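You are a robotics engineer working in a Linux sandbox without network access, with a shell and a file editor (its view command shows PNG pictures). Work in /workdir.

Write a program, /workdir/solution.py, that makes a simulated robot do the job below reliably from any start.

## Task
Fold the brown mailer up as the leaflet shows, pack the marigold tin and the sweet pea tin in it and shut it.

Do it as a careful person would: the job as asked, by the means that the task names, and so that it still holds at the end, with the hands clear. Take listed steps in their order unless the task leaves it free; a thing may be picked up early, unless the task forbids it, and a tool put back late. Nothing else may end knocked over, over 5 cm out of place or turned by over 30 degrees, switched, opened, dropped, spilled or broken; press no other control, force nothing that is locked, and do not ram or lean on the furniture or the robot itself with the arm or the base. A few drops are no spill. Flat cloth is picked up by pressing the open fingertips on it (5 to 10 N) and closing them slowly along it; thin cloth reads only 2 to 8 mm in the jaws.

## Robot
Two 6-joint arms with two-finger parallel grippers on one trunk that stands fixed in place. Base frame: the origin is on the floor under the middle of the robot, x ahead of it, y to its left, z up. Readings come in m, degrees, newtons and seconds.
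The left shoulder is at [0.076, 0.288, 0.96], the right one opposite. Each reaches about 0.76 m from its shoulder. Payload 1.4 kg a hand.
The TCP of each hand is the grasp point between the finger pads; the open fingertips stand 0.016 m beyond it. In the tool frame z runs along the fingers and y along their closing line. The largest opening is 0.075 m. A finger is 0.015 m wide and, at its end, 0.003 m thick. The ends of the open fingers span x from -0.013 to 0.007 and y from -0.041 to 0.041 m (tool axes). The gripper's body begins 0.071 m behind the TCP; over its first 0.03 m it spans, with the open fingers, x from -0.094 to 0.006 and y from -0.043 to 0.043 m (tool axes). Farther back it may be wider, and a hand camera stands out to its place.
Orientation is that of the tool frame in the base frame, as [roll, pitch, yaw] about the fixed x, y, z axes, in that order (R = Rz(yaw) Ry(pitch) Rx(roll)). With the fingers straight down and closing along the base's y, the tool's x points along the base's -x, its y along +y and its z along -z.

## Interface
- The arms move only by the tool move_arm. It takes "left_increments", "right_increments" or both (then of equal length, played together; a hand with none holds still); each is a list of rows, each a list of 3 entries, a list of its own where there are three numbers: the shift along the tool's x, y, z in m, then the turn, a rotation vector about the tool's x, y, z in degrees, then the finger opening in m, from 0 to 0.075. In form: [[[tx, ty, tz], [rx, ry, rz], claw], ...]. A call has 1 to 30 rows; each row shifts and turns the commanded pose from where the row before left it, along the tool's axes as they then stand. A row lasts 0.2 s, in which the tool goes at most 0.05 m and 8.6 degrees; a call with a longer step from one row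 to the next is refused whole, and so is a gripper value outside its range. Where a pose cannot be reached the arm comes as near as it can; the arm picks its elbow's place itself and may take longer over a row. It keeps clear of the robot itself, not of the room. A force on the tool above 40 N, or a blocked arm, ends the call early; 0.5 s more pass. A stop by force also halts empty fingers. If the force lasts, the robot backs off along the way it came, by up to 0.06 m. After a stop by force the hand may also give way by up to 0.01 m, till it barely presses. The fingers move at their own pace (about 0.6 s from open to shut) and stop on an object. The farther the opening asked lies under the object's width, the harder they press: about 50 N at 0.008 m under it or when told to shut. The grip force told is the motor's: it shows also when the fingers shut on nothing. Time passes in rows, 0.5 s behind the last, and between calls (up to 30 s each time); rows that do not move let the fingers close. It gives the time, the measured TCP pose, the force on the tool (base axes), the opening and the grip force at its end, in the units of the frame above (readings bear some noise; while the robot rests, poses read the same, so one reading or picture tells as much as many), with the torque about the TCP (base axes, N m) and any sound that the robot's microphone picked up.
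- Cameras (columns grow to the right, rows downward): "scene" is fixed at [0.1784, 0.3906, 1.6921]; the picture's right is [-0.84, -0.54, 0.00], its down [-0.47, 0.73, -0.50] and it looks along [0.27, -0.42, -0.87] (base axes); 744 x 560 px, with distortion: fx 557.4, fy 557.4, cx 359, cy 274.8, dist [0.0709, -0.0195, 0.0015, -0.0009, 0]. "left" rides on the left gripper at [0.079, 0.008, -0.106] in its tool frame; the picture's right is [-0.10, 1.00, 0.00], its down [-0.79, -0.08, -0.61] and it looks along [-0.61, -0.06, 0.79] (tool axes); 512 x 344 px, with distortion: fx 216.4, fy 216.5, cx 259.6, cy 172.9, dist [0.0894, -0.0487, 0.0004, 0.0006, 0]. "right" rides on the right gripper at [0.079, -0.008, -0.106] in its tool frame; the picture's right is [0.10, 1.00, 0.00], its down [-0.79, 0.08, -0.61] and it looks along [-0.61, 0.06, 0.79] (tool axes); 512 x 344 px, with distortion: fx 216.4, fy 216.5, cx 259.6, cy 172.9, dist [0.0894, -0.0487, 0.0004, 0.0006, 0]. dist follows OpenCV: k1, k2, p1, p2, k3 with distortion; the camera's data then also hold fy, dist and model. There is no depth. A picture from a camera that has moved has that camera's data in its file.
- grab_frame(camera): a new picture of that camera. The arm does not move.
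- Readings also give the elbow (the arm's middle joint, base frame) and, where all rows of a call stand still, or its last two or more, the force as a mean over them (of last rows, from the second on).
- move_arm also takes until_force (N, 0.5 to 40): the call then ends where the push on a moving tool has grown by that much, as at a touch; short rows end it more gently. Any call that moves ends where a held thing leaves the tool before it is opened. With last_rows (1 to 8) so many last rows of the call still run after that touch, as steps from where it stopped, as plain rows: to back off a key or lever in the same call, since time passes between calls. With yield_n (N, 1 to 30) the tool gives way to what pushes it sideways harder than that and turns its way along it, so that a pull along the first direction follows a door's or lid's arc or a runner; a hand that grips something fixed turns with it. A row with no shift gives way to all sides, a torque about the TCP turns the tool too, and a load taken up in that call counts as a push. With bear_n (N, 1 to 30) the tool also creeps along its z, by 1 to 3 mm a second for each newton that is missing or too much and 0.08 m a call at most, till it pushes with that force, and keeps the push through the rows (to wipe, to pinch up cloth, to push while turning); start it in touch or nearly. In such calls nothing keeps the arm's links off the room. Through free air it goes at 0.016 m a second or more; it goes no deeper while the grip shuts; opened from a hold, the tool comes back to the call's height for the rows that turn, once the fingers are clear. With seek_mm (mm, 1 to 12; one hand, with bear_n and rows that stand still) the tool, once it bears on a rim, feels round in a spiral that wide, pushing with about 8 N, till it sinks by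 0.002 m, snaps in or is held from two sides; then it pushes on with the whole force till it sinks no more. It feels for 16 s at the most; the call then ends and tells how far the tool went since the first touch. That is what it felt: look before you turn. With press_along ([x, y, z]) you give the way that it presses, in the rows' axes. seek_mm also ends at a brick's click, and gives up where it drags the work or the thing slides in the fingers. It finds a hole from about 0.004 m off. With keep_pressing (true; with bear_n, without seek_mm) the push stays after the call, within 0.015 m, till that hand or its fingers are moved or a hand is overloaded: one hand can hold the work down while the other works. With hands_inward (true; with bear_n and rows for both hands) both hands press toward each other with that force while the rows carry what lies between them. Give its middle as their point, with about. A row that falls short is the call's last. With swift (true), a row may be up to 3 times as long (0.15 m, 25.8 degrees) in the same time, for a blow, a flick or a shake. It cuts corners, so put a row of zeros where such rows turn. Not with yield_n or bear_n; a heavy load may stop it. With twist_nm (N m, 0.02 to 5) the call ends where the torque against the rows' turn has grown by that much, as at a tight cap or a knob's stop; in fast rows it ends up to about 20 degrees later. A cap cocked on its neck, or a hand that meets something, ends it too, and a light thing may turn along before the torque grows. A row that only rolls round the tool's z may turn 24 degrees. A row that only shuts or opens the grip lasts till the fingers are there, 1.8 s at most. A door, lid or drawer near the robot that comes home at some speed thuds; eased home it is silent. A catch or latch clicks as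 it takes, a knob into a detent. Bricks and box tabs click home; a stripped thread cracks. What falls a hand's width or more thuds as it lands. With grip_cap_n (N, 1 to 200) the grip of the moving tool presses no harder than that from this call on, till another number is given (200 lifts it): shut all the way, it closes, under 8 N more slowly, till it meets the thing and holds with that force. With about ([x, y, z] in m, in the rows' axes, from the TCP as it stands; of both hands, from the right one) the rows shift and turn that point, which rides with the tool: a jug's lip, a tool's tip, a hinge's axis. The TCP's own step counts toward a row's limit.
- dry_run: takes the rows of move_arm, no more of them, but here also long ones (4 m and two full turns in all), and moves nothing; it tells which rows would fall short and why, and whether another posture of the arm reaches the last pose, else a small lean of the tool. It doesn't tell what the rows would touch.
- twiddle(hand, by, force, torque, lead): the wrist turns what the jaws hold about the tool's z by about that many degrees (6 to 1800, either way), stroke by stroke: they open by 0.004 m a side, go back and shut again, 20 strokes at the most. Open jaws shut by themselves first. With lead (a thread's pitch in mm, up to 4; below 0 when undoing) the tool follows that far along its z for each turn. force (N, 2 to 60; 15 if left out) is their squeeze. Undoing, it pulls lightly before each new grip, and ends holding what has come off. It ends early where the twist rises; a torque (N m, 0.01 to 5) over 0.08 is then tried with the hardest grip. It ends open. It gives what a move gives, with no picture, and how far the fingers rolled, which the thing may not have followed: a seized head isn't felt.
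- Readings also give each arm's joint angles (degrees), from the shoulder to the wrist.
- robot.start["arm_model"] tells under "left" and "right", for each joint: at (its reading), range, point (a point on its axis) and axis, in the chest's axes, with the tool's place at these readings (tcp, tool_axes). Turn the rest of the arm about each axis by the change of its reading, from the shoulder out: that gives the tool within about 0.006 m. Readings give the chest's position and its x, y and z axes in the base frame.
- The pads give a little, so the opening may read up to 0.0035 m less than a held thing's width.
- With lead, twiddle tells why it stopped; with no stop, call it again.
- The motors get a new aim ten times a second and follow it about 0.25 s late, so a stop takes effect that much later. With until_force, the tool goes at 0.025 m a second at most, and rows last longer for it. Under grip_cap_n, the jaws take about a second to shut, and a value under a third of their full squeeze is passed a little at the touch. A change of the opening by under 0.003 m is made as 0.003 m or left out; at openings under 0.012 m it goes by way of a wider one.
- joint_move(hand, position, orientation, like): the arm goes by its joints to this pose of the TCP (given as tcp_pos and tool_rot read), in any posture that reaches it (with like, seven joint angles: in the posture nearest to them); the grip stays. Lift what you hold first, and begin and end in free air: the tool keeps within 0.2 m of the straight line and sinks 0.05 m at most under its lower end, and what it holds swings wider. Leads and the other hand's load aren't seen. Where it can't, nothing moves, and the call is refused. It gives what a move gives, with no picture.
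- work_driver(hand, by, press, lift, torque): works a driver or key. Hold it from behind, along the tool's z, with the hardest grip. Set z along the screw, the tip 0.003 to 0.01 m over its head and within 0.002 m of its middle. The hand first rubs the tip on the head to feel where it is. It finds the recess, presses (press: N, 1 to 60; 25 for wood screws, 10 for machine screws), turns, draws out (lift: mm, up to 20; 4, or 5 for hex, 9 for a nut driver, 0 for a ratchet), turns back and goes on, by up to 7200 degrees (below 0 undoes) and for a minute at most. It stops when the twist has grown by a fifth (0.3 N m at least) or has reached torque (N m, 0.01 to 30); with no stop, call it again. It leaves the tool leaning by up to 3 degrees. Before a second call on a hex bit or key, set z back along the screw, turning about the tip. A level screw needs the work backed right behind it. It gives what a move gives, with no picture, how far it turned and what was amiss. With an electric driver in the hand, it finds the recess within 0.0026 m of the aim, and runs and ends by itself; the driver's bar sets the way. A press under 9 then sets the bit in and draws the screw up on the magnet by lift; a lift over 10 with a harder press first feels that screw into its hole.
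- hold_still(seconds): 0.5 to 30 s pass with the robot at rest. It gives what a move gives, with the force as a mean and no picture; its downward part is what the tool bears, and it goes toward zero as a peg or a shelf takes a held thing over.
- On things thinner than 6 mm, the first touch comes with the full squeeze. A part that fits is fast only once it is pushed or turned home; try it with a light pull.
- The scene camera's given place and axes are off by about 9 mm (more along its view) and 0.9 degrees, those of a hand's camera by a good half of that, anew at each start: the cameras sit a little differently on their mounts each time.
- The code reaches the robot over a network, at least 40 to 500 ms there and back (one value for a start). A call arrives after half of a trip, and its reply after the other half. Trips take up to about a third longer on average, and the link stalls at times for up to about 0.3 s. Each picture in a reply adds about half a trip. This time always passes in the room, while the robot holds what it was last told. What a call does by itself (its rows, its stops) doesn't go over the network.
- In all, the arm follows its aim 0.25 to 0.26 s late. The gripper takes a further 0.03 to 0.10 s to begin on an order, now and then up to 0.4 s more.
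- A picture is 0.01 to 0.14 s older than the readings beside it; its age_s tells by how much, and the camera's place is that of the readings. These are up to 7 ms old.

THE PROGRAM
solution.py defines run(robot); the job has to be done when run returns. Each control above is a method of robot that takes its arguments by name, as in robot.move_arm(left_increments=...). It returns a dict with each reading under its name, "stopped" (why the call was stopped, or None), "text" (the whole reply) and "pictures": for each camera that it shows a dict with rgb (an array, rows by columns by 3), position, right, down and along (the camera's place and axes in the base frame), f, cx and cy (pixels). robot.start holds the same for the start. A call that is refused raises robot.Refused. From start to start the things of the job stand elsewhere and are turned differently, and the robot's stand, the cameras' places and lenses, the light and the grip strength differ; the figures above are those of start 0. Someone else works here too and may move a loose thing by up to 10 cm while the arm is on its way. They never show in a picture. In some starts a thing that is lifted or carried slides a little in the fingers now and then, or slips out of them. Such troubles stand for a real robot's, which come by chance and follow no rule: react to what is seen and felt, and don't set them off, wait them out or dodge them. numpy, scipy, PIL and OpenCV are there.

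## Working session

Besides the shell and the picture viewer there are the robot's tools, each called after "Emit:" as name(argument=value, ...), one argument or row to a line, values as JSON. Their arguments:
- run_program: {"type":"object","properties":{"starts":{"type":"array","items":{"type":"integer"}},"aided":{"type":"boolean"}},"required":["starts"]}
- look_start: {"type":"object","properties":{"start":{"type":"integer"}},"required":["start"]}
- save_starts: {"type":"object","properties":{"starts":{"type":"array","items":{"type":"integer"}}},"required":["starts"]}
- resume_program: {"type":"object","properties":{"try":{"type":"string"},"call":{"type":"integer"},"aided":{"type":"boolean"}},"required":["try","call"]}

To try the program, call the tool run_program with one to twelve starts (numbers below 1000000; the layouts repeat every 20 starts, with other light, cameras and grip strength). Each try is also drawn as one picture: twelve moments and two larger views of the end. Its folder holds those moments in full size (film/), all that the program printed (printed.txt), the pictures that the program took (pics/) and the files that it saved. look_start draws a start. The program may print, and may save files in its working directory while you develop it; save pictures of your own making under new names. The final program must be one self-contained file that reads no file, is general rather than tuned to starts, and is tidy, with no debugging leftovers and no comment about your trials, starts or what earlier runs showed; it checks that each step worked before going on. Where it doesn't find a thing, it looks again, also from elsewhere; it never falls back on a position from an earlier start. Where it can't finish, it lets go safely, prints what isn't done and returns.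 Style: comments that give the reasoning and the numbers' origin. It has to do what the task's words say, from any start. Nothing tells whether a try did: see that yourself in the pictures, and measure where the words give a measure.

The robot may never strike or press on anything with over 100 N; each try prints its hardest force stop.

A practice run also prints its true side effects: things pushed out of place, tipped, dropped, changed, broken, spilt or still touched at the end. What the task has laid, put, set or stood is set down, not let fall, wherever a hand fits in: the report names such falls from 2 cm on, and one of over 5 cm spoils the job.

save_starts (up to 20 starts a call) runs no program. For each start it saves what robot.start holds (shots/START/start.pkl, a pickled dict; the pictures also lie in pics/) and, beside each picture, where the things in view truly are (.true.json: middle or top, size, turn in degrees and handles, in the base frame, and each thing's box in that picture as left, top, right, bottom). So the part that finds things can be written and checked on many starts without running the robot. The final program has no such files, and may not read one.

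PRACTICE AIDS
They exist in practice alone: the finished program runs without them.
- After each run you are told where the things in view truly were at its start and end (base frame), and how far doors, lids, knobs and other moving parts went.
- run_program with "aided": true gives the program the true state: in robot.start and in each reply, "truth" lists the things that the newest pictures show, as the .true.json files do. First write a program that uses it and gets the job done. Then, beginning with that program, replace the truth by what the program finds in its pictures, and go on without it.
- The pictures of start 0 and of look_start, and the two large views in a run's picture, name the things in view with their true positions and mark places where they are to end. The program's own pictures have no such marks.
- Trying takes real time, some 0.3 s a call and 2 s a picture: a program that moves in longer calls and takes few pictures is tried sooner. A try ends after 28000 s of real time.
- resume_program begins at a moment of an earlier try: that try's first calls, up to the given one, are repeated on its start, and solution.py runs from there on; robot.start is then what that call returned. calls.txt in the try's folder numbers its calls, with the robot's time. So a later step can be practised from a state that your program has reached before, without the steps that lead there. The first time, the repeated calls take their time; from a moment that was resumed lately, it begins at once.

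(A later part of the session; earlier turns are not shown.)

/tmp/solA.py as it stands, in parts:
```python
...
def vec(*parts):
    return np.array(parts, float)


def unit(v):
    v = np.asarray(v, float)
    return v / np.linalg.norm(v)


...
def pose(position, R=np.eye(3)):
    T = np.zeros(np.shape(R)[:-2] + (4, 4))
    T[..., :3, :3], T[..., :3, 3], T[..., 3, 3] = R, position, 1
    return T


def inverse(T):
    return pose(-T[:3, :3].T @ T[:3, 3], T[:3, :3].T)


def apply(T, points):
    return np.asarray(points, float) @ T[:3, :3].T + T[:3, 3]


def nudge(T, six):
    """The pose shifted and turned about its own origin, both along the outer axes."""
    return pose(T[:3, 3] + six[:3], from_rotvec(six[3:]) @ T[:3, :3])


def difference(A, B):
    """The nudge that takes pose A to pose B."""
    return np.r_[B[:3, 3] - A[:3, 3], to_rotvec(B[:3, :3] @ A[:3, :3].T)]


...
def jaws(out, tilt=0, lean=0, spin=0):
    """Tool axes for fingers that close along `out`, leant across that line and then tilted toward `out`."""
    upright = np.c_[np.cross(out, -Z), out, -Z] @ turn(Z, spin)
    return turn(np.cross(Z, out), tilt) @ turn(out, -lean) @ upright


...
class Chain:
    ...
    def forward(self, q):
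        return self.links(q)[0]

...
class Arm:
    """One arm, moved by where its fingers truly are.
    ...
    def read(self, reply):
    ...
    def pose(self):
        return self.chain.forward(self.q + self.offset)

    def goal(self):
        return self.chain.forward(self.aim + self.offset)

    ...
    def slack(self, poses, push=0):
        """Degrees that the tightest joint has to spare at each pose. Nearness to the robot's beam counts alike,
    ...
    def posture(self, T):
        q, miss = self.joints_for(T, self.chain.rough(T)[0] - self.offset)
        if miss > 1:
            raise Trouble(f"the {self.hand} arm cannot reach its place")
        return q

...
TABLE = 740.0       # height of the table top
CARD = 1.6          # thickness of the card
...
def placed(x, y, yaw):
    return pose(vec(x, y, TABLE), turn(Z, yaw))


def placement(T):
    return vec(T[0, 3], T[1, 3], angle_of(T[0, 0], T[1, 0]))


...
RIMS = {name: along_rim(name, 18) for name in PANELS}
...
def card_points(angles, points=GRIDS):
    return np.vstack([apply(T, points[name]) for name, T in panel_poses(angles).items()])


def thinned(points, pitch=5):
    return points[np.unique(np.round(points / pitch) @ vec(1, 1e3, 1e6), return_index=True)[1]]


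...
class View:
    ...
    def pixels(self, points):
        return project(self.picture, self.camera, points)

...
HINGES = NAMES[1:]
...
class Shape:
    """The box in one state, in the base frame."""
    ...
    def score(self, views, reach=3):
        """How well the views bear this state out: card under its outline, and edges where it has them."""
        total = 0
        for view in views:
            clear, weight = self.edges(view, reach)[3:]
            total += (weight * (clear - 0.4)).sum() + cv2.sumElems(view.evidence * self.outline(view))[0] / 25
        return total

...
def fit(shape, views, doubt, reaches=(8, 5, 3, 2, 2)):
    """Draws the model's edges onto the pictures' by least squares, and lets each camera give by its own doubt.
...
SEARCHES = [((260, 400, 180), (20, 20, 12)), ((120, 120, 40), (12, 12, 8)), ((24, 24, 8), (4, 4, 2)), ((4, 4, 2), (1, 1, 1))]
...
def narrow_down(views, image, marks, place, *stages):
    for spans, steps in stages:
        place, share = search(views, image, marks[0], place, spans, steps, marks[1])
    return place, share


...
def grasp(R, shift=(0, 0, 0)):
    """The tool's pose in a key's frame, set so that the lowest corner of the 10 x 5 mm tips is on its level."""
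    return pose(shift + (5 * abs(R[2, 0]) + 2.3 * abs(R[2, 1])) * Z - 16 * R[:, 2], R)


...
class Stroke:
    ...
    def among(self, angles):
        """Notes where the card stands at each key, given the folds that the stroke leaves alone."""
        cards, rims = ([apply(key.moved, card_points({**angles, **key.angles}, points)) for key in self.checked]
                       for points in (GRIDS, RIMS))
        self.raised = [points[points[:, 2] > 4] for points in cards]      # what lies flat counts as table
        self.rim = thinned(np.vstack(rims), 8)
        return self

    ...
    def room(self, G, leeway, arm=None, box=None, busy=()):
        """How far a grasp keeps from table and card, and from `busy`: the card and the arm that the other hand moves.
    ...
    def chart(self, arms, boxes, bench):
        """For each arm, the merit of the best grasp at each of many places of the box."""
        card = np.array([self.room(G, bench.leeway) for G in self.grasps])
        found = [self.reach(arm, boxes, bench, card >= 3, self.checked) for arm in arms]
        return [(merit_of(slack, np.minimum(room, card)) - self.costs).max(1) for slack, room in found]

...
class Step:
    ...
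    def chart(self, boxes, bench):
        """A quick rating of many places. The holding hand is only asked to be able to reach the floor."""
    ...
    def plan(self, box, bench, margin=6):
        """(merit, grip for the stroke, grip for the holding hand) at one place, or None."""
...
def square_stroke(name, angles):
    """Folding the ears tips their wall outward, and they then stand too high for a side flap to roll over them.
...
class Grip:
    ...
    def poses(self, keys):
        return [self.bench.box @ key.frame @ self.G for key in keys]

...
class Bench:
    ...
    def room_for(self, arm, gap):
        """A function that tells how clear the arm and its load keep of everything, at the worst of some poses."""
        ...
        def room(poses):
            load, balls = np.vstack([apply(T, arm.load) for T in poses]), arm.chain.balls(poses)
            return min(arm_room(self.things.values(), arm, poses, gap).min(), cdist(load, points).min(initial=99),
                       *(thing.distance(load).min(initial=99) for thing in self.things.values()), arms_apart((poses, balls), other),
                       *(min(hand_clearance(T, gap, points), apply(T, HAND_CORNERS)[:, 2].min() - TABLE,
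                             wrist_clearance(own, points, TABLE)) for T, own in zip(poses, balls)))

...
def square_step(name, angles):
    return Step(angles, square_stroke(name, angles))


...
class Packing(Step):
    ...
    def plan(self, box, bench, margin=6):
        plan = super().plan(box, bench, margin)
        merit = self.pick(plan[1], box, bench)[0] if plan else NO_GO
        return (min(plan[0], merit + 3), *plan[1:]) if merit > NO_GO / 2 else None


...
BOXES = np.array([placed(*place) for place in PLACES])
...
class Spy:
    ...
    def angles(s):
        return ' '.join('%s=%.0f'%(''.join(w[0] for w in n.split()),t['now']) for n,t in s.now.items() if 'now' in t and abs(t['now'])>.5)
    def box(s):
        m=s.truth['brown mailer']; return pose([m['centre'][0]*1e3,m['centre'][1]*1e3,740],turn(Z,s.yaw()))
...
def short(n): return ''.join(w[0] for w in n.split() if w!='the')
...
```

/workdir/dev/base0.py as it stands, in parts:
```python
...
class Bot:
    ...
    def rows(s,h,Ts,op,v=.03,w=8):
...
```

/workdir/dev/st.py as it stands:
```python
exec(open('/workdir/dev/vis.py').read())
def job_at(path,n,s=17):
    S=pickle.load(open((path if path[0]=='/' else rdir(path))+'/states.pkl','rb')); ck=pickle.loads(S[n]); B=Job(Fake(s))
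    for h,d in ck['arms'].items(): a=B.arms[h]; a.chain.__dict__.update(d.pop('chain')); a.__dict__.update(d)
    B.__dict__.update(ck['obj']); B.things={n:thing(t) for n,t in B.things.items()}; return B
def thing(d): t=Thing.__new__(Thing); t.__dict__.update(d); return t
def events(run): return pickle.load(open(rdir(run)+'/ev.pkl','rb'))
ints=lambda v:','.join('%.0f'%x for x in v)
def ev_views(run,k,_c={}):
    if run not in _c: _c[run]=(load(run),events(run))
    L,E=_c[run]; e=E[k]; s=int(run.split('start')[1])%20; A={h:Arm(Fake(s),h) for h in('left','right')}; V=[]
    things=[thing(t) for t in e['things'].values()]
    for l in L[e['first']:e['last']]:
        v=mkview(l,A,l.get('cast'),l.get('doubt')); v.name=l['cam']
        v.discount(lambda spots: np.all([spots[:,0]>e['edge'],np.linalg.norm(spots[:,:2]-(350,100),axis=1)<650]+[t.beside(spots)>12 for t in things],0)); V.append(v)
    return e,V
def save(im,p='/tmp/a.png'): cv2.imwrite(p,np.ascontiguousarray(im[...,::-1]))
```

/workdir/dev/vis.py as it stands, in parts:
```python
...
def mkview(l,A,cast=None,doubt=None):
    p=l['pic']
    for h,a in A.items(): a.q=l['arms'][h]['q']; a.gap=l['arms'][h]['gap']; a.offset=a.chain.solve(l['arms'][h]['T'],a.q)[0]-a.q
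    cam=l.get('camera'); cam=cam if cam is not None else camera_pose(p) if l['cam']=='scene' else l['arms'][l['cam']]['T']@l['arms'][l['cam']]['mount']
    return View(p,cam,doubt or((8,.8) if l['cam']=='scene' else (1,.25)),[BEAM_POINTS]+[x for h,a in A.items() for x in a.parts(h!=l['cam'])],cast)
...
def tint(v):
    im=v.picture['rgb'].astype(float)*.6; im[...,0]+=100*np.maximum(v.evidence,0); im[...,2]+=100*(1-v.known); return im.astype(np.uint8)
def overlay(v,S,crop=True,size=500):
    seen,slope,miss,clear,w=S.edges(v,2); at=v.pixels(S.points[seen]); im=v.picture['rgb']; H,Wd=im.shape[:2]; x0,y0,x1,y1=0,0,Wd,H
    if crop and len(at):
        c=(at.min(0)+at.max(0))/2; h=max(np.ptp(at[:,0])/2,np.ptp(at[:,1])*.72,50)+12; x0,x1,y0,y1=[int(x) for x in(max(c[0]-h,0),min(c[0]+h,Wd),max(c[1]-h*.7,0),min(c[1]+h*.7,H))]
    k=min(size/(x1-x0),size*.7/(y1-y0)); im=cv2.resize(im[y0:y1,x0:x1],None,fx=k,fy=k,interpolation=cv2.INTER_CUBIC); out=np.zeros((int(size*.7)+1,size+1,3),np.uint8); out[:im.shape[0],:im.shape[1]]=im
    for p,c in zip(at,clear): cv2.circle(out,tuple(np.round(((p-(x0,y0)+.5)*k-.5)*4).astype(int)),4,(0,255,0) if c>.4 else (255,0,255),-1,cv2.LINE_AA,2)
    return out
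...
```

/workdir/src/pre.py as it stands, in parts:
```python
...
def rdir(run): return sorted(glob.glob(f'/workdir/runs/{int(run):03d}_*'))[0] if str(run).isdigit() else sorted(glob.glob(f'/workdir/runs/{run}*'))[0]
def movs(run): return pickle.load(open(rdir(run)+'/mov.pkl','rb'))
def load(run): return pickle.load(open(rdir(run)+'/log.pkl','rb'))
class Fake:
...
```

```bash
cd /workdir; cat > /tmp/a.py <<'E'
exec(open('/workdir/dev/st.py').read())
run='088_start50'; L=load(run); E=events(run); rows=[]
for ks in((78,80),(81,83)):
    r=[]
    for k in ks:
        e,V=ev_views(run,k); box,A=e['true']; S=Shape(*e['got'])
        print(k,e['kind'],'true',{short(n):round(a) for n,a in A.items() if 'right' in n},'got',{short(n):round(a) for n,a in e['got'][1].items() if 'right' in n},ints(placement(inverse(box)@e['got'][0])))
        r+=[overlay(v,S,True,400) for v in V[:2]]
    rows.append(np.hstack(r[:3]))
save(np.vstack(rows))
B=job_at(run,772,10)
for m in movs(run):
    if 783<m['n']<790 or 757<m['n']<765:
        r=m['r']; a=B.arms['right']; a.read(r); T=inverse(B.box)@a.pose(); print(m['n'],m['hand'],'tip',np.round(apply(T,16*Z),1),'F',ints(B.box[:3,:3].T@a.force),'gap %.1f'%a.gap,'extra %.1f'%a.extra)
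E
python3 /tmp/a.py
```

```text
78 inspect true {'ro': 0, 'rt': 1, 'ri': 15, 'rw': 0, 'rfe': 67, 'rbe': 85} got {'rbe': 84, 'rfe': 65, 'ri': 17, 'rw': 0} -0,3,-0
80 aim true {'ro': 0, 'rt': 1, 'ri': 15, 'rw': 0, 'rfe': 67, 'rbe': 85} got {'rbe': 84, 'rfe': 65, 'ri': 17, 'rw': 0} -1,-2,0
81 inspect true {'ro': 0, 'rt': -1, 'ri': 14, 'rw': 0, 'rfe': 67, 'rbe': 85} got {'rbe': 85, 'rfe': 67, 'ro': -1, 'rt': -1, 'ri': 15, 'rw': 0} 1,2,0
83 aim true {'ro': 0, 'rt': -1, 'ri': 14, 'rw': 0, 'rfe': 67, 'rbe': 85} got {'rbe': 85, 'rfe': 67, 'ro': -1, 'rt': -1, 'ri': 15, 'rw': 0} 0,-2,0
758 ['right'] tip [189.4 -25.6   0.7] F 2,5,-3 gap 0.0 extra -0.4
759 ['right'] tip [ 85.1 -30.   88.9] F 0,0,-2 gap 0.0 extra -0.4
760 ['right'] tip [ 47.4 -27.5  70.7] F 0,-4,0 gap 0.0 extra -0.4
761 ['right'] tip [133.  -23.   78.8] F -1,-2,0 gap 0.0 extra -0.4
762 ['right'] tip [160.4 -25.4  95.9] F -1,1,-3 gap 0.0 extra -0.4
763 ['left'] tip [160.4 -25.3  95.9] F -1,0,-2 gap 0.0 extra -0.4
764 ['left'] tip [160.5 -25.1  96.1] F -0,1,-1 gap 0.0 extra -0.4
784 ['right'] tip [132.  -23.8  78.5] F -2,-2,1 gap 0.0 extra -0.4
785 ['right'] tip [160.4 -26.6  95. ] F -1,1,-2 gap 0.0 extra -0.4
786 ['left'] tip [160.5 -26.3  95.1] F 0,-0,-2 gap 0.0 extra -0.4
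787 ['left'] tip [160.5 -26.2  95.3] F -1,0,-2 gap 0.0 extra -0.4
788 ['right'] tip [157.4 -22.3 122.3] F -0,1,-1 gap 75.1 extra -0.4
```

View /tmp/a.png

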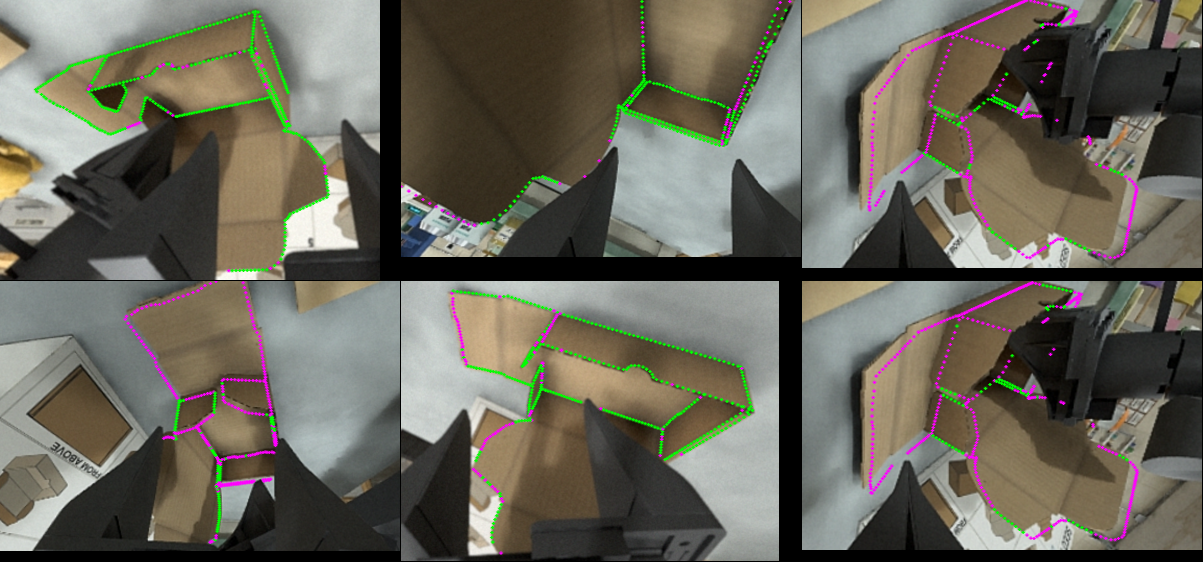

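```bash
cd /workdir; cat src/e_flat.py; cat > /tmp/b.py <<'E'
exec(open('/workdir/dev/st.py').read())
for s in(40,42,43,44,46,47,50,53,56):
    run='088_start%d'%s; E=events(run); out={'left':[],'right':[]}
    for k,e in enumerate(E):
        if e['kind']!='aim' or e['agree'][0]<.5: continue
        e,(v,)=ev_views(run,k); box,A=e['true']; S=Shape(e['got'][0],{n:A.get(n,a) for n,a in e['got'][1].items()})
        sh,_,(w,)=fit(S,[v],[5,5,2]+[1e-3]*len(HINGES),(16,12,8,5,3,2,2))
        tip=v.camera@inverse(load_.__getitem__(0)) if 0 else None
        l=ev_views.__defaults__[0][run][0][e['first']]; T=l['arms'][v.name]['T']; p=apply(T,16*Z)
        real=apply(w.camera@inverse(v.camera),p)
        out[v.name].append(np.r_[real-p,np.linalg.norm(difference(v.camera,w.camera)[3:])])
    B=job_at(run,min(pickle.load(open(rdir(run)+'/states.pkl','rb'))),s%20)
    for h,o in out.items():
        o=np.array(o); print(s,h,len(o),'dz mean %.1f sd %.1f max %.1f'%(o[:,2].mean(),o[:,2].std(),abs(o[:,2]).max()),'xy %.1f'%np.linalg.norm(o[:,:2],axis=1).mean(),'rot %.1f'%o[:,3].mean(),'offset',np.round(B.arms[h].offset,1),'extra %.1f'%B.arms[h].extra)
E
python3 /tmp/b.py
```

```text
def fingertip_marks(gap):
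    """The fingertips' corners that stand highest in the hand camera's picture, in the tool's frame."""
    return np.array([[6.2, side * (gap / 2 + 1.2), 16] for side in (-1, 1)])


def find_fingertip(picture, near):
    """The top of the dark finger that reaches up to about this pixel, or None."""
    grey = picture["rgb"].astype(np.float32).mean(2)
    x, y = np.round(near).astype(int)
    patch = cv2.resize(grey[y - 16:y + 26, x - 16:x + 16], None, fx=4, fy=4, interpolation=cv2.INTER_CUBIC)
    dark, light = np.percentile(patch[-24:], 12), np.median(patch[:24])
    labels = cv2.connectedComponents((patch < (dark + light) / 2).astype(np.uint8))[1]
    if light < 1.4 * dark or not labels[-1].any():
        return None
    finger = labels == np.bincount(labels[-1][labels[-1] > 0]).argmax()
    top = np.argmax(finger.sum(1) >= 6)
    if top == 0:
        return None
    return vec(x - 16 + (np.nonzero(finger[top:top + 6])[1].mean() + 0.5) / 4 - 0.5, y - 16 + top / 4 - 0.5)


def calibrate(shots, touches, box):
    """Fits the arms' joint offsets, camera mounts and finger lengths, and returns the flat blank's place
    with how many mm each shot is left off.

    A shot is (arm, joints, camera as seen in the blank's frame, its information, fingertips' marks and pixels, picture),
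    a touch is (arm, joints, the tool's point that was on the card).
    """
    arms = list(dict.fromkeys(shot[0] for shot in shots))
    spread = np.tile([1.5, 1.5, 1.5, 2.5, 2.5, 2.5, 4, 4, 4, 0.7, 0.7, 0.7, 2], len(arms))     # by the robot's data sheet

    def misses(x):
        for arm, own in zip(arms, x[3:].reshape(-1, 13)):
            arm.offset, arm.mount, arm.extra = own[:6], nudge(arm.given_mount, own[6:12]), own[12]
        out = [x[3:] / spread]
        for arm, q, camera, weights, marks, pixels, picture in shots:
            out.append(weights @ difference(arm.chain.forward(q + arm.offset) @ arm.mount, placed(*x[:3]) @ camera))
            out.append((project(picture, arm.mount, marks) - pixels).ravel() / 1.5)
        for arm, q, point in touches:
            out.append([(apply(arm.chain.forward(q + arm.offset), point + arm.extra * Z)[2] - TABLE - CARD) / 0.3])
        return np.concatenate(out)

    first = [placement(box)] + [np.r_[arm.offset, difference(arm.given_mount, arm.mount), arm.extra] for arm in arms]
    best = least_squares(misses, np.concatenate(first), loss="soft_l1", f_scale=2).x
    misses(best)
    box = placed(*best[:3])
    return box, [np.linalg.norm(apply(arm.chain.forward(q + arm.offset) @ arm.mount @ inverse(camera), FLAT) - apply(box, FLAT), axis=1).mean()
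                 for arm, q, camera, *_ in shots]


40 left 37 dz mean -0.0 sd 0.8 max 1.8 xy 0.4 rot 0.2 offset [-1.1 -0.1 -0.2 -0.3 -0.5 -2.4] extra 0.8
40 right 22 dz mean 0.7 sd 1.3 max 4.0 xy 0.4 rot 0.3 offset [-0.2 -0.   0.5 -0.9 -0.8  2.5] extra 1.7
42 left 25 dz mean -0.0 sd 0.8 max 2.6 xy 0.6 rot 0.3 offset [-1.  -0.2 -0.3  0.2 -0.8  0.3] extra 0.7
42 right 9 dz mean 1.2 sd 1.1 max 3.5 xy 0.4 rot 0.3 offset [-1.2 -0.1  1.4 -0.6 -2.   0.4] extra 0.7
43 left 24 dz mean -0.3 sd 1.2 max 2.3 xy 0.6 rot 0.3 offset [-2.1 -0.3  0.8  0.3 -2.6  0.3] extra -0.5
43 right 10 dz mean 0.6 sd 0.5 max 1.5 xy 0.2 rot 0.2 offset [ 0.6 -0.4  0.7 -1.7 -0.4 -1. ] extra 0.3
44 left 39 dz mean 0.3 sd 0.6 max 1.6 xy 0.3 rot 0.2 offset [-0.2 -0.1 -0.1 -0.5 -1.2  1.4] extra 0.9
44 right 21 dz mean 0.1 sd 0.7 max 1.5 xy 0.3 rot 0.2 offset [-0.6  0.3 -0.1  0.2  0.7 -1.2] extra -0.3
46 left 42 dz mean 0.3 sd 0.8 max 2.7 xy 0.3 rot 0.2 offset [-0.2 -0.1  0.1 -0.4 -2.1  0.8] extra 0.2
46 right 26 dz mean 1.1 sd 0.9 max 2.5 xy 0.4 rot 0.3 offset [-1.5  0.3  0.5  1.8 -0.7 -1. ] extra 0.2
47 left 35 dz mean -0.1 sd 1.0 max 2.3 xy 0.5 rot 0.3 offset [ 0.9 -0.3  0.2 -0.8  0.4  0.2] extra -0.4
47 right 23 dz mean 1.1 sd 1.4 max 4.0 xy 0.3 rot 0.3 offset [-1.6  0.6  0.2  2.8  0.  -1.8] extra -1.0
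50 left 46 dz mean 0.2 sd 0.6 max 1.3 xy 0.3 rot 0.2 offset [ 0.1 -0.  -0.3 -0.5  1.8  0.2] extra 0.4
50 right 22 dz mean 2.8 sd 1.9 max 6.5 xy 0.5 rot 0.4 offset [-0.3  0.6 -0.  -0.9 -0.3 -6.1] extra -0.4
53 left 33 dz mean 0.6 sd 0.7 max 1.6 xy 0.2 rot 0.2 offset [-2.4 -0.   0.8  4.  -1.3 -1.6] extra 0.7
53 right 29 dz mean 0.4 sd 0.9 max 2.5 xy 0.3 rot 0.2 offset [ 1.8  0.1  0.3 -0.4  1.1 -3.2] extra -0.2
56 left 44 dz mean -0.4 sd 0.9 max 2.4 xy 0.4 rot 0.2 offset [ 2.6 -0.3 -0.4 -2.4 -0.3  0.7] extra 1.0
56 right 24 dz mean 1.5 sd 1.1 max 4.1 xy 0.4 rot 0.3 offset [-2.9  1.3 -0.1  4.3  1.7 -3. ] extra -0.6
```

```bash
cd /workdir; cat > /tmp/b.py <<'E'
exec(open('/workdir/dev/st.py').read())
import glob
for d in sorted(glob.glob('/workdir/runs/08[5678]_*')):
    run=d.split('/')[-1]; o=[]
    try: E=events(run)
    except Exception: continue
    prev=None
    for k,e in enumerate(E):
        if e['kind']=='inspect' and e['true']:
            if prev and e['task'].startswith('raise') and 'flap' in e['task'] and e['guesses']:
                s=e['task'].split()[2]; A=prev['true'][1]; Bq=e['true'][1]
                o.append('%s fe%.0f be%.0f in%.0f->%.0f'%(s[0],A[s+' front ear'],A[s+' back ear'],A[s+' inner'],Bq[s+' outer']))
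            prev=e
    if o: print(run,'; '.join(o))
E
python3 /tmp/b.py; grep -E "^[0-9]+ (f[lr][bf]ei|sbw)" runs/088_start56/story.txt | cut -c1-200
```

```text
086_start17 l fe86 be74 in11->46; r fe80 be82 in8->46
087_start32 l fe81 be80 in14->46; l fe83 be82 in18->48; r fe79 be77 in9->45
088_start40 l fe87 be88 in9->46; r fe84 be81 in13->46
088_start42 l fe90 be87 in14->46
088_start43 l fe85 be86 in13->46
088_start44 l fe86 be88 in13->46; r fe85 be83 in14->46
088_start46 l fe86 be87 in8->47; r fe85 be84 in13->46
088_start47 l fe87 be89 in14->46; r fe85 be88 in13->46
088_start50 l fe74 be91 in14->46; r fe67 be85 in15->0; r fe67 be85 in14->0; r fe67 be85 in13->0; r fe68 be85 in14->0; r fe69 be85 in14->0; r fe69 be85 in14->5; r fe73 be84 in19->8; r fe73 be84 in20->8
088_start53 l fe89 be89 in13->46; r fe86 be87 in14->46
088_start56 l fe87 be87 in12->46; r fe82 be86 in9->0; r fe82 be86 in11->46
381 flbei ;to 375,120,-75 ;l 0 ;32 0.91 | ;l 5 ;35 0.90 b=83 lbe=87 |
421 flfei ;to 350,90,-120 ;l 0 ;37 0.85 | ;to 350,90,-120 ;l 0 ;39 0.84 | ;l 0 ;42 0.85 f=82 lfe=87 |
476 frbei ;to 325,120,-90 ;l 0 ;44 0.90 f=89 rbe=-32 | ;r 5 ;47 0.90 b=68 rbe=87 |
516 frfei ;to 325,150,105 ;l 10 ;49 0.87 | ;to 325,150,105 ;l 0 ;51 0.87 | ;l 0 ;54 0.88 f=74 rfe=82 |
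573 sbw ;to 350,60,-120 ;l 0 ;56 0.85 f=89 | ;l 40 ;58 0.89 b=88 |
```

```bash
cd /workdir; cat > /tmp/b.py <<'E'
exec(open('/workdir/dev/st.py').read())
import sys
rows=[]
for s in map(int,sys.argv[2:]):
    run='088_start%d'%s; E=events(run); M={m['n']:m for m in movs(run)}; B=job_at(run,min(pickle.load(open(rdir(run)+'/states.pkl','rb'))),s%20)
    for k,e in enumerate(E):
        if e['kind']!='aim' or e['agree'][0]<.5: continue
        n=e['n']; ms=[M.get(n+i) for i in(2,3)]
        if None in ms or ms[0]['hand']!=ms[1]['hand'] or len(ms[1]['hand'])!=1: continue
        a=B.arms[ms[1]['hand'][0]]; a.read(ms[1]['r'])
        if a.gap>1 or a.force[2]<5: continue
        T=a.pose(); z=apply(T,np.array([(x,y,16+a.extra) for x in(-5,5) for y in(-2.3,2.3)]))[:,2].min()-TABLE-CARD
        e,(v,)=ev_views(run,k); l=ev_views.__defaults__[0][run][0][e['first']]; p=apply(l['arms'][v.name]['T'],16*Z); dz=[]
        for d in((1,.25),(2,.4),(4,.7)):
            v.doubt=np.repeat(d,3); ang=e['angles']
            sh,_,(w,)=fit(Shape(e['box'],ang),[v],[5,5,2]+[2 if h in ang and h not in e['locked'] else 1e-3 for h in HINGES],(16,12,8,5,3,2,2))
            dz.append((apply(w.camera@inverse(v.camera),p)-p)[2])
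        rows.append((s,a.hand=='right',z,a.force[2],np.linalg.norm(T[:2,3]-a.chain.points[0,:2]),T[2,2],*dz,*a.q))
np.save(sys.argv[1],rows)
E
python3 /tmp/b.py /tmp/r1.npy 40 42 43 44 46 & python3 /tmp/b.py /tmp/r2.npy 47 50 53 56 45 59; wait; cat > /tmp/c.py <<'E'
import numpy as np
R=np.vstack([np.load('/tmp/r1.npy'),np.load('/tmp/r2.npy')]); print(len(R))
for h in(0,1):
    r=R[R[:,1]==h]; print('right' if h else 'left',len(r),'z mean %.1f sd %.1f'%(r[:,2].mean(),r[:,2].std()),'reach %.0f..%.0f'%(r[:,4].min(),r[:,4].max()))
    print('  per start',{int(s):(round(r[r[:,0]==s,2].mean(),1),round(r[r[:,0]==s,2].std(),1)) for s in np.unique(r[:,0])})
for name,cols in(('none',[]),('reach',[4]),('dz1',[6]),('dz2',[7]),('dz4',[8]),('reach+dz1',[4,6]),('reach+dz2',[4,7]),('reach+dz4',[4,8])):
    A=np.c_[np.ones(len(R)),R[:,cols]]; c=np.linalg.lstsq(A,R[:,2],rcond=None)[0]; print(name,np.round(c,4),'sd %.2f'%(R[:,2]-A@c).std(),'max %.1f'%abs(R[:,2]-A@c).max())
E
python3 /tmp/c.py
```

```text
183
left 85 z mean -1.0 sd 1.1 reach 242..485
  per start {40: (np.float64(-0.9), np.float64(0.6)), 42: (np.float64(-0.6), np.float64(0.5)), 43: (np.float64(-0.9), np.float64(1.7)), 44: (np.float64(-1.3), np.float64(0.8)), 45: (np.float64(-1.8), np.float64(0.5)), 46: (np.float64(-0.8), np.float64(0.9)), 47: (np.float64(0.1), np.float64(1.0)), 50: (np.float64(-1.2), np.float64(0.7)), 53: (np.float64(-1.9), np.float64(1.2)), 56: (np.float64(-0.4), np.float64(1.0)), 59: (np.float64(-1.4), np.float64(0.7))}
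right 98 z mean -2.7 sd 1.8 reach 331..620
  per start {40: (np.float64(-2.1), np.float64(1.4)), 42: (np.float64(-2.8), np.float64(1.8)), 43: (np.float64(-1.1), np.float64(0.9)), 44: (np.float64(-1.9), np.float64(1.0)), 45: (np.float64(-3.0), np.float64(0.5)), 46: (np.float64(-4.3), np.float64(1.8)), 47: (np.float64(-2.2), np.float64(1.9)), 50: (np.float64(-3.4), np.float64(1.6)), 53: (np.float64(-1.7), np.float64(1.6)), 56: (np.float64(-3.5), np.float64(1.3)), 59: (np.float64(-4.3), np.float64(0.4))}
none [-1.8992] sd 1.73 max 5.1
reach [ 2.0938 -0.0094] sd 1.53 max 4.1
dz1 [-1.3787 -1.1095] sd 1.28 max 3.3
dz2 [-1.3617 -0.985 ] sd 1.27 max 3.1
dz4 [-1.3701 -0.9218] sd 1.27 max 3.3
reach+dz1 [ 2.0697 -0.0082 -1.047 ] sd 1.08 max 2.8
reach+dz2 [ 2.0252 -0.008  -0.926 ] sd 1.07 max 2.4
reach+dz4 [ 2.0314 -0.0081 -0.8672] sd 1.07 max 2.5
```

```bash
cd /workdir; cat src/d_cam.py; cat > /tmp/a.py <<'E'
exec(open('/workdir/dev/st.py').read())
e,V=ev_views('088_start45',22); box,A=e['true']; marks=thinned(card_points(e['angles'],RIMS),20),1
for i,S in((0,SEARCHES[2:]),(3,SEARCHES[1:]),(6,SEARCHES)):
    v=V[i:i+3]; p,sh=narrow_down(v,lambda v:v.evidence,marks,placement(e['box']),*S); p2,sh2=narrow_down(v,lambda v:v.evidence,marks,placement(box),SEARCHES[-1])
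    print(ints(p),'%.2f'%sh,'true',ints(p2),'%.2f'%sh2,'scores %.0f %.0f %.0f'%tuple(Shape(b,e['angles']).score(v) for b in(e['box'],placed(*p),placed(*p2))))
save(np.hstack([cv2.resize(tint(v),(400,280)) for v in V[6:9]]))
E
python3 /tmp/a.py
```

```text
def camera_pose(picture):
    axes = np.c_[picture["right"], picture["down"], picture["along"]]
    return pose(1000 * np.array(picture["position"]), Rotation.from_matrix(axes).as_matrix())


def project(picture, camera, points):
    local = (np.asarray(points, float) - camera[:3, 3]) @ camera[:3, :3]
    depth = np.maximum(local[..., 2], 1)
    x, y = local[..., 0] / depth, local[..., 1] / depth
    k1, k2, p1, p2, k3 = picture["dist"]
    r2 = np.minimum(x * x + y * y, 2.2)       # beyond the picture's corners the polynomial would fold back
    radial = 1 + r2 * (k1 + r2 * (k2 + r2 * k3))
    xd = x * radial + 2 * p1 * x * y + p2 * (r2 + 2 * x * x)
    yd = y * radial + p1 * (r2 + 2 * y * y) + 2 * p2 * x * y
    return np.stack([picture["f"] * xd + picture["cx"], picture["fy"] * yd + picture["cy"]], -1)


def read_at(image, pixels):
    """The image's values between its pixels, and 0 outside it."""
    flat = pixels.reshape(-1, 2).astype(np.float32)
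    rows = np.resize(flat, (len(flat) // 4096 + 1, min(len(flat), 4096) or 1, 2))      # remap wants a picture's shape
    return cv2.remap(image, rows, None, cv2.INTER_LINEAR).ravel()[:len(flat)].reshape(pixels.shape[:-1])


def grid(xs, ys, z):
    return np.stack(np.broadcast_arrays(np.asarray(xs, float)[:, None], ys, z), -1)


class View:
    """A picture and its camera's pose. Colours are logarithms of ratios, which shadow and exposure leave alone,
    and count from the grey table's (the `cast`). Card is then 0.4 to 0.9 warmer than the table."""

    def __init__(self, picture, camera, doubt, robot_parts, cast=None):
        self.picture, self.camera, self.doubt = picture, camera, np.repeat(doubt, 3)
        red, green, blue = np.log(cv2.GaussianBlur(picture["rgb"].astype(np.float32), (0, 0), 0.6) + 8).transpose(2, 0, 1)
        self.light = (red + green + blue) / 3
        covered = self.cover(robot_parts)
        spots = self.pixels(grid(np.arange(230, 520, 6), np.arange(-300, 500, 6), TABLE))
        spots = spots[read_at(1 - covered.astype(np.float32), spots) > 0.99]
        light, warmth, redness = (read_at(image, spots) for image in (self.light, red - blue, red - green))
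        if cast is None:
            bright = light > np.median(light) - 0.3
            grey = bright & (abs(warmth - np.percentile(warmth[bright], 20)) < 0.1)
            cast = np.median(warmth[grey]), np.median(redness[grey])
        self.cast, self.warmth, self.redness = cast, red - blue - cast[0], red - green - cast[1]
        grey = abs(warmth - cast[0]) < 0.1
        table = np.percentile(light[grey], 70) if grey.sum() > 200 else np.percentile(self.light, 90)
        self.light -= table
        brown = (self.warmth > 0.3) & (self.light > -2)
        # Card only gets warmer than 0.7 in deep shade. The robot's dark parts are wider than a line of shadow.
        garish = (self.warmth > 0.55 - 0.55 * self.light) & (self.warmth > 0.75) | (abs(self.redness - 0.42 * self.warmth) > 0.2)
        odd = cv2.morphologyEx((garish | ~brown & (self.light < -0.75)).astype(np.uint8), cv2.MORPH_OPEN, np.ones((5, 5)))
        self.known = 1 - cv2.dilate((odd | covered & ~brown).astype(np.float32), np.ones((3, 3)))
        self.card = np.clip(self.warmth / 0.21 - 1, -1, 1) * self.known     # 1 on card, -1 off it, 0 where one can't tell
        self.evidence = self.card

    def pixels(self, points):
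        return project(self.picture, self.camera, points)

    def discount(self, bare):
        """Floor, wood and print may look like card, so its colour only counts in front of the bare table."""
        picture, (height, width) = self.picture, self.light.shape
        matrix = np.array([[picture["f"], 0, picture["cx"]], [0, picture["fy"], picture["cy"]], Z])
        pixels = grid(np.arange(1.5, height, 4), np.arange(1.5, width, 4), 0)[..., 1::-1]
        flat = cv2.undistortPoints(pixels.reshape(-1, 1, 2).copy(), matrix, np.array(picture["dist"]))[:, 0]
        rays = np.c_[flat, np.ones(len(flat))] @ self.camera[:3, :3].T
        spots = self.camera[:3, 3] + rays * (TABLE - self.camera[2, 3]) / np.minimum(rays[:, 2:], -1e-3)
        self.evidence = np.minimum(self.card, cv2.resize(bare(spots).reshape(pixels.shape[:2]).astype(np.float32), (width, height)))

    def cover(self, parts):
        """The pixels that these convex things cover, each given by points on it."""
        mask = np.zeros(self.light.shape, np.uint8)
        for points in parts:
            points = points[(points - self.camera[:3, 3]) @ self.camera[:3, 2] > 12]
            if len(points) > 2:
                cv2.fillConvexPoly(mask, cv2.convexHull(np.clip(self.pixels(points), -3000, 3000).astype(np.int32)), 1)
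        return mask > 0
452,141,-50 0.53 true 512,230,-61 1.30 scores -317 79 2930
563,215,-36 1.35 true 512,232,-60 1.13 scores -544 1844 2669
605,274,-163 1.68 true 512,230,-61 1.22 scores -549 1057 2885
```

View /tmp/a.png

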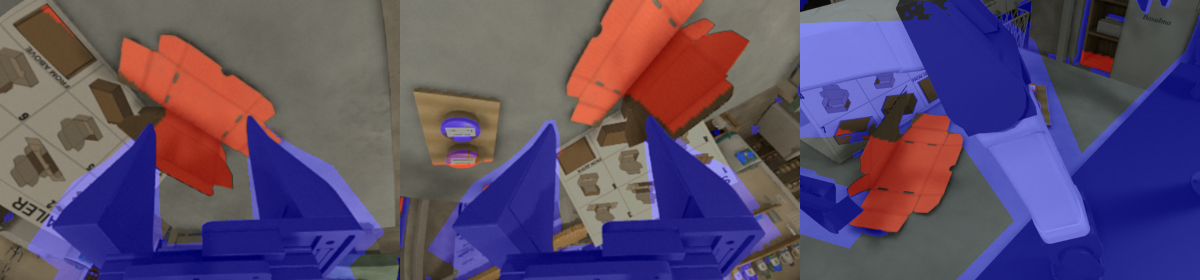

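```bash
cd /workdir; cat > /tmp/b.py <<'E'
exec(open('/workdir/dev/st.py').read())
for s in(59,44,46,53,56):
    run='088_start%d'%s; E=events(run); M=movs(run); B=job_at(run,min(pickle.load(open(rdir(run)+'/states.pkl','rb'))),s%20)
    k=[k for k,e in enumerate(E) if e['task']=='raise the back wall' and e['kind']=='inspect' and e['guesses']][0]; box=E[k-1]['got'][0]
    print(s,ints(placement(box)),'->',ints(placement(E[k]['got'][0])))
    for m in M:
        if E[k-1]['n']+3<m['n']<=E[k]['n'] and (s==59 or m['n']<E[k-1]['n']+12):
            o=[]
            for h,a in B.arms.items():
                a.read(m['r'])
                if [h]==m['hand'] or s==59: o.append(h[0]+' '+ints(apply(inverse(box)@a.pose(),16*Z))+' F'+ints(box[:3,:3].T@a.force)+' aim '+ints(apply(inverse(box)@a.chain.forward(m['aim'][h]+a.offset),16*Z))*(s==59))
            print('  ',m['n'],*o,end='\n' if s==59 else ';')
    print()
sh=np.array([e['agree'] for s in(40,41,42,43,44,45,46,47,50,53,56,59) for e in events('088_start%d'%s) if e['kind']=='aim'])
print(len(sh),np.round(np.sort(sh[:,0])[:22],2),np.round(np.sort(sh[:,1])[:12]))
E
python3 /tmp/b.py
```

```text
59 498,246,153 -> 530,296,153
   274 l 29,-43,3 F2,3,11 aim 28,-40,3 r -1,264,5 F0,0,-2 aim -0,265,3
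   275 l 29,-43,3 F1,3,11 aim 28,-40,3 r -0,264,5 F0,-1,3 aim -0,265,3
   276 l 29,-43,3 F2,2,10 aim 28,-40,3 r -3,263,3 F2,2,3 aim -0,265,3
   277 l 29,-43,3 F2,3,11 aim 28,-40,3 r 0,253,3 F0,3,4 aim -0,253,3
   278 l 29,-43,3 F1,2,11 aim 28,-40,3 r 2,195,95 F-2,-1,-1 aim -0,71,32
   279 l 29,-44,3 F2,2,11 aim 28,-40,3 r 0,141,89 F2,4,-0 aim -0,71,32
   280 l 29,-44,3 F0,1,10 aim 28,-40,3 r -2,88,67 F-0,3,2 aim -0,71,32
   281 l 29,-44,3 F0,1,10 aim 28,-40,3 r -4,63,52 F2,6,3 aim -0,71,32
   282 l 29,-44,3 F-0,1,11 aim 28,-40,3 r -2,55,52 F1,4,3 aim -0,71,17
   283 l 29,-42,9 F1,0,1 aim 29,-43,3 r -1,55,52 F1,5,2 aim -0,71,17
   284 l 32,-41,73 F-2,-3,-1 aim 29,-43,78 r -1,55,52 F0,5,3 aim -0,71,17
   285 l 32,-41,73 F-1,-2,-1 aim 29,-43,78 r 1,55,53 F-1,-0,-2 aim -2,55,52
   286 l 32,-41,73 F-2,-2,-2 aim 29,-43,78 r 9,117,91 F-2,-5,-2 aim 12,119,89

44 356,160,6 -> 363,154,3
   249 l 13,192,91 F-3,-1,1 aim ;   250 l 6,127,83 F-3,1,0 aim ;   251 l -8,64,49 F-4,2,6 aim ;   252 l -2,67,29 F-2,-0,2 aim ;   253 l 2,21,19 F-1,7,16 aim ;   254 l 1,18,15 F-3,9,17 aim ;   255 l 1,17,11 F-3,10,17 aim ;   256 l -1,70,31 F-2,-3,2 aim ;
46 421,238,169 -> 424,243,170
   377 r 1,265,6 F-2,0,1 aim ;   378 r 0,266,5 F1,1,3 aim ;   379 r 1,266,2 F1,2,2 aim ;   380 r 0,253,4 F1,1,2 aim ;   381 r -6,200,94 F-2,-0,-2 aim ;   382 r 5,142,86 F3,4,0 aim ;   383 r 8,88,58 F-0,1,2 aim ;   384 r -2,63,53 F2,5,4 aim ;
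53 337,152,9 -> 341,149,7
   270 l -0,263,4 F-3,-0,2 aim ;   271 l -0,265,4 F-1,-1,2 aim ;   272 l 1,256,4 F1,3,1 aim ;   273 l 0,201,92 F-5,-3,1 aim ;   274 l 6,143,85 F1,3,-2 aim ;   275 l 2,93,59 F-4,-1,1 aim ;   276 l 3,66,40 F-3,1,3 aim ;   277 l 5,67,37 F-3,2,1 aim ;
56 367,152,10 -> 373,145,5
   331 l 1,265,5 F2,2,-1 aim ;   332 l -0,266,5 F-1,-2,1 aim ;   333 l 0,265,5 F2,1,1 aim ;   334 l -1,257,4 F1,3,-2 aim ;   335 l 13,196,92 F-3,-0,0 aim ;   336 l 6,130,85 F-2,-0,1 aim ;   337 l -9,70,47 F-5,3,8 aim ;   338 l -3,70,29 F-3,1,2 aim ;
555 [0.  0.1 0.1 0.2 0.5 0.5 0.5 0.6 0.6 0.6 0.6 0.6 0.6 0.6 0.6 0.6 0.6 0.6 0.6 0.6 0.6 0.6] [49. 54. 54. 55. 55. 56. 57. 58. 64. 70. 82. 86.]
```

```bash
cd /workdir; cat > /tmp/b.py <<'E'
exec(open('/workdir/dev/st.py').read())
B=job_at('088_start43',645,3); print({short(n):round(a) for n,a in B.angles.items()})
for lee in(0,12):
  B.leeway=lee
  for lid in(-7,0,4,8):
    A={**B.angles,'lid':lid}; st=square_step('back',A); c=st.chart(BOXES,B); ks=np.argsort(-c)[:40:8]
    print(lee,lid,'chart %.1f n>-5 %d'%(c.max(),(c>-5).sum()),'ok grasps',sum(st.stroke.room(G,lee)>=3 for G in st.stroke.grasps),[('%.0f'%p[0] if (p:=st.plan(BOXES[k],B)) else None) for k in ks])
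E
python3 /tmp/b.py; cat src/c_model.py | sed -n 1,60p
```

```text
{'f': 89, 'b': 77, 'l': 9, 't': 18, 'rbe': 81, 'rfe': 86, 'ri': 15, 'rw': 0, 'lbe': 86, 'lfe': 85, 'lo': 44, 'lt': 11, 'li': 19, 'lw': -1}
0 -7 chart 7.2 n>-5 1555 ok grasps 4 ['7', '7', '7', '7', '7']
0 0 chart -99.0 n>-5 0 ok grasps 0 [None, None, None, None, None]
0 4 chart -99.0 n>-5 0 ok grasps 0 [None, None, None, None, None]
0 8 chart -99.0 n>-5 0 ok grasps 0 [None, None, None, None, None]
12 -7 chart 8.0 n>-5 1635 ok grasps 4 ['8', '8', '8', '8', '8']
12 0 chart 7.2 n>-5 1551 ok grasps 2 ['7', '7', '7', '7', '7']
12 4 chart -99.0 n>-5 0 ok grasps 0 [None, None, None, None, None]
12 8 chart -99.0 n>-5 0 ok grasps 0 [None, None, None, None, None]
TABLE = 740.0       # height of the table top
CARD = 1.6          # thickness of the card
TIN_RADIUS, TIN_HEIGHT, BOARD = 26.5, 26.0, 11.0     # the tins, and the thickness of the board under them


def placed(x, y, yaw):
    return pose(vec(x, y, TABLE), turn(Z, yaw))


def placement(T):
    return vec(T[0, 3], T[1, 3], angle_of(T[0, 0], T[1, 0]))


def mirrored(outline):
    return [(-u, v) for u, v in outline[::-1]]


def blank_panels():
    """Name -> (parent, a point of the crease, the crease's axis, outline), all in the flat blank.

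    The box's frame has u along the long side (to the right, seen from the front), v from the front
    toward the lid and w up; its origin is on the table under the middle of the floor.
    """
    notch = [(11 * cos(a), -105.4 + 11 * sin(a)) for a in range(180, -1, -36)]
    tuck = [(73.6, 209.8), (73.4, 238), (68.6, 250.5), (57, 257.4)]
    panels = {
        "floor": (None, None, None, [(-85.7, -53.5), (85.7, -53.5), (85.7, 53.5), (-85.7, 53.5)]),
        "front": ("floor", (0, -53.5), -X, [(83.4, -105.4), (83.4, -53.5), (-83.4, -53.5), (-83.4, -105.4)] + notch),
        "back": ("floor", (0, 53.5), X, [(-83.4, 53.5), (83.4, 53.5), (83.4, 105.4), (-83.4, 105.4)]),
        "lid": ("back", (0, 105.4), X, [(-78, 105.4), (78, 105.4), (78, 209.8), (-78, 209.8)]),
        "tuck": ("lid", (0, 209.8), X, tuck + mirrored(tuck)),
    }
    ear = [(83.4, 55.3), (132.8, 55.3), (132.8, 88.3), (109.6, 102), (83.4, 104.4)]
    inner = [(142.7, 51.3), (193.3, 48.4), (193.3, 38.5), (195.1, 36.5), (195.1, 20), (193.3, 18)]
    right = {
        "back ear": ("back", 83.4, ear),
        "front ear": ("front", 83.4, [(u, -v) for u, v in ear[::-1]]),
        "outer": ("floor", 85.7, [(85.7, -54.2), (137.8, -54.2), (137.8, 54.2), (85.7, 54.2)]),
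        "top": ("{} outer", 137.8, [(137.8, -53), (142.7, -52), (142.7, 52), (137.8, 53)]),
        "inner": ("{} top", 142.7, [(u, -v) for u, v in inner] + inner[::-1]),
        "wing": ("lid", 78, [(78, 108), (85, 110), (95, 115.5), (107.3, 128.3), (121.7, 152.5), (121.7, 190.7), (78, 206.2)]),
    }
    for side, sign in (("right", 1), ("left", -1)):
        for name, (parent, u, outline) in right.items():
            panels[f"{side} {name}"] = (parent.format(side), (sign * u, 0), -sign * Y,
                                        outline if sign > 0 else mirrored(outline))
    return panels


PANELS = blank_panels()


def panel_poses(angles):
    """Where each panel's part of the flat blank is taken by these fold angles (missing ones are flat)."""
    poses = {}
    for name, (parent, point, axis, _) in PANELS.items():
        if parent is None:
            poses[name] = np.eye(4)
        else:
            R, p = turn(axis, angles.get(name, 0)), vec(*point, CARD / 2)
```

```bash
cd /workdir; cat > /tmp/b.py <<'E'
exec(open('/workdir/dev/st.py').read())
B=job_at('088_start43',645,3)
for lid in(-7,0,4,8,12):
    A={**B.angles,'lid':lid}; st=square_stroke('back',A); o=[]
    for dv,dz in((0,0),(-6,-2),(-12,-5)):
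        gs=[(lean,spin,grasp(jaws(X,0,lean,spin),vec(84,dv,dz))) for lean in range(-72,73,8) for spin in(0,180)]
        st.among(A); o.append('%d: '%dv+' '.join('%d/%d=%.0f'%(l,s,r) for l,s,G in gs if (r:=st.room(G,0))>=0))
    print(lid,' | '.join(o))
E
python3 /tmp/b.py
```

```text
-7 0: -48/180=12 -40/180=3 | -6: -48/180=12 -40/180=9 | -12: -48/180=10 -40/180=12 -32/180=4
0 0: -48/180=2 -24/0=0 | -6: -48/180=7 -32/0=2 -24/0=0 | -12: -48/180=10 -40/180=1 -24/0=0
4 0:  | -6: -48/180=0 | -12: -48/180=4 -32/0=1
8 0: -32/0=1 | -6: -56/180=3 -32/0=2 | -12: 
12 0: -64/180=1 -32/0=0 | -6: -32/0=0 | -12: -56/180=0 -40/0=2 -32/0=0
```

```bash
cd /workdir; cat > /tmp/b.py <<'E'
exec(open('/workdir/dev/st.py').read())
def probe(run,n,k,name,lay):
    B=job_at(run,n,lay); E=events(run)
    if k: B.box,B.angles=E[k]['got']
    B.leeway=0; task=[t for t in B.tasks if t.name==name][0]; m,grip,holder=task.step(B.angles).plan(B.box,B,0)
    a=holder.arm; T=holder.poses(holder.stroke.keys[:1])[0]; room=B.room_for(a,0); ends=np.array([a.goal(),T])
    print(run,name,'merit %.1f'%m,a.hand,'q',ints(a.posture(T)),'room %.1f'%room(T[None]),'slack',a.slack(ends).round(1),'tip',ints(apply(inverse(B.box)@T,16*Z)),'z',np.round(B.box[:3,:3].T@T[:3,2],2))
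    for nm,w in(('up',Z),('back',-T[:3,2]),('both',unit(Z-T[:3,2]))):
        P=np.array([nudge(T,np.r_[d*w,0,0,0]) for d in(30,60,90,120,160)]); print('   ',nm,[(round(room(p[None])),round(s)) for p,s in zip(P,a.slack(P))])
probe('088_start40',277,0,'raise the front wall',0)
probe('088_start40',522,53,'raise the left flap',0)
probe('088_start56',845,88,'fold the left wing',16)
E
python3 /tmp/b.py
```

```text
088_start40 raise the front wall merit 8.2 left q 37,46,76,64,100,32 room 9.0 slack [ 9.4 19.6] tip 0,18,76 z [ 0.   0.2 -1. ]
    up [(3, 14), (14, 8), (28, 1), (30, -6), (37, -18)]
    back [(9, 13), (24, 7), (37, 0), (37, -9), (37, -29)]
    both [(6, 14), (19, 7), (36, 0), (37, -8), (37, -23)]
088_start40 raise the left flap merit 6.4 right q 57,39,91,20,103,-28 room 17.4 slack [ 8.7 28.8] tip 21,15,79 z [-0.5  0.3 -0.8]
    up [(12, 27), (18, 26), (24, 23), (26, 20), (37, 15)]
    back [(20, 30), (34, 31), (37, 32), (37, 32), (37, 31)]
    both [(15, 29), (28, 28), (37, 27), (37, 26), (37, 24)]
088_start56 fold the left wing merit 7.5 right q 57,16,126,-1,93,-34 room 22.1 slack [14.1 31.6] tip -0,0,77 z [-0.5  0.3 -0.8]
    up [(17, 36), (21, 37), (29, 37), (31, 37), (37, 34)]
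    back [(25, 30), (26, 31), (37, 29), (37, 27), (37, 26)]
    both [(21, 34), (22, 34), (37, 32), (37, 31), (37, 29)]
```

```bash
cd /workdir; cat > /tmp/a.py <<'E'
exec(open('/workdir/dev/st.py').read())
run='088_start40'; L=load(run); A={h:Arm(Fake(0),h) for h in('left','right')}; ims=[]
for l in L:
    if l['n']>937:
        t=l['truth']['marigold tin']; v=mkview(l,A,l['cast'],l['doubt']); p=v.pixels(1000*np.array(t['centre'])); H,W=v.light.shape
        print(l['n'],l['cam'],t['centre'],t.get('tilt'),'marigold tin' in l['fresh'],ints(p),end='; ')
        if 20<p[0]<W-20 and 20<p[1]<H-20: ims.append(cv2.resize(cv2.getRectSubPix(v.picture['rgb'],(100,100),tuple(map(float,p))),(200,200)))
print(); print(t)
ims+=[ims[0]*0]*(-len(ims)%6); save(np.vstack([np.hstack(ims[i:i+6]) for i in range(0,len(ims),6)]))
for m in movs(run):
    if 941<m['n']<953: r=m['r']; print(m['n'],m['hand'],ints(1000*np.array(r['right_tcp_pos'])),'gap %.1f grip %.0f'%(1000*r['right_opening'],r['right_grasp_force']),(r['stopped'] or '')[:90],r.get('heard',''))
E
python3 /tmp/a.py
```

```text
940 right [0.531, -0.302, 0.764] 0 True -1111,-1198; 942 right [0.531, -0.302, 0.764] 0 True 265,119; 953 right [0.571, -0.192, 0.753] 180 True -218,-127; 955 right [0.571, -0.192, 0.753] 180 True -305,-42; 958 right [0.571, -0.192, 0.753] 180 True 538,-913; 960 scene [0.571, -0.192, 0.753] 180 True 492,288; 961 scene [0.571, -0.192, 0.753] 180 True 492,288; 963 right [0.571, -0.192, 0.753] 180 True 202,163; 965 right [0.571, -0.192, 0.753] 180 True 331,171; 968 left [0.571, -0.192, 0.753] 180 True 183,146; 970 left [0.571, -0.192, 0.753] 180 True 9,172; 972 right [0.571, -0.192, 0.753] 180 True 271,145; 974 right [0.571, -0.192, 0.753] 180 True 291,128; 976 right [0.571, -0.192, 0.753] 180 True 310,-22; 978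 left [0.571, -0.192, 0.753] 180 True 169,167; 980 left [0.571, -0.192, 0.753] 180 True -311,-75; 
{'name': 'marigold tin', 'centre': [0.571, -0.192, 0.753], 'size': [0.053, 0.053, 0.026], 'yaw': 155.0, 'tilt': 180, 'foot_top_z': [0.74, 0.766]}
943 ['right'] 536,-305,793 gap 74.5 grip 0  
944 ['right'] 536,-304,793 gap 74.5 grip 0  
945 ['right'] 537,-306,792 gap 74.5 grip 0  
946 ['right'] 536,-306,784 gap 74.5 grip 0  
947 ['right'] 533,-307,780 gap 52.1 grip 24  
948 [] 533,-307,780 gap 52.1 grip 24  
949 ['right'] 536,-306,832 gap 52.1 grip 24  
950 ['right'] 496,-172,834 gap 32.2 grip 0 stopped in row 6 (right hand): the held thing left the tool; the commanded pose is now the 
951 ['right'] 342,14,839 gap 0.0 grip 38  
952 [] 341,14,840 gap 0.0 grip 39  
```

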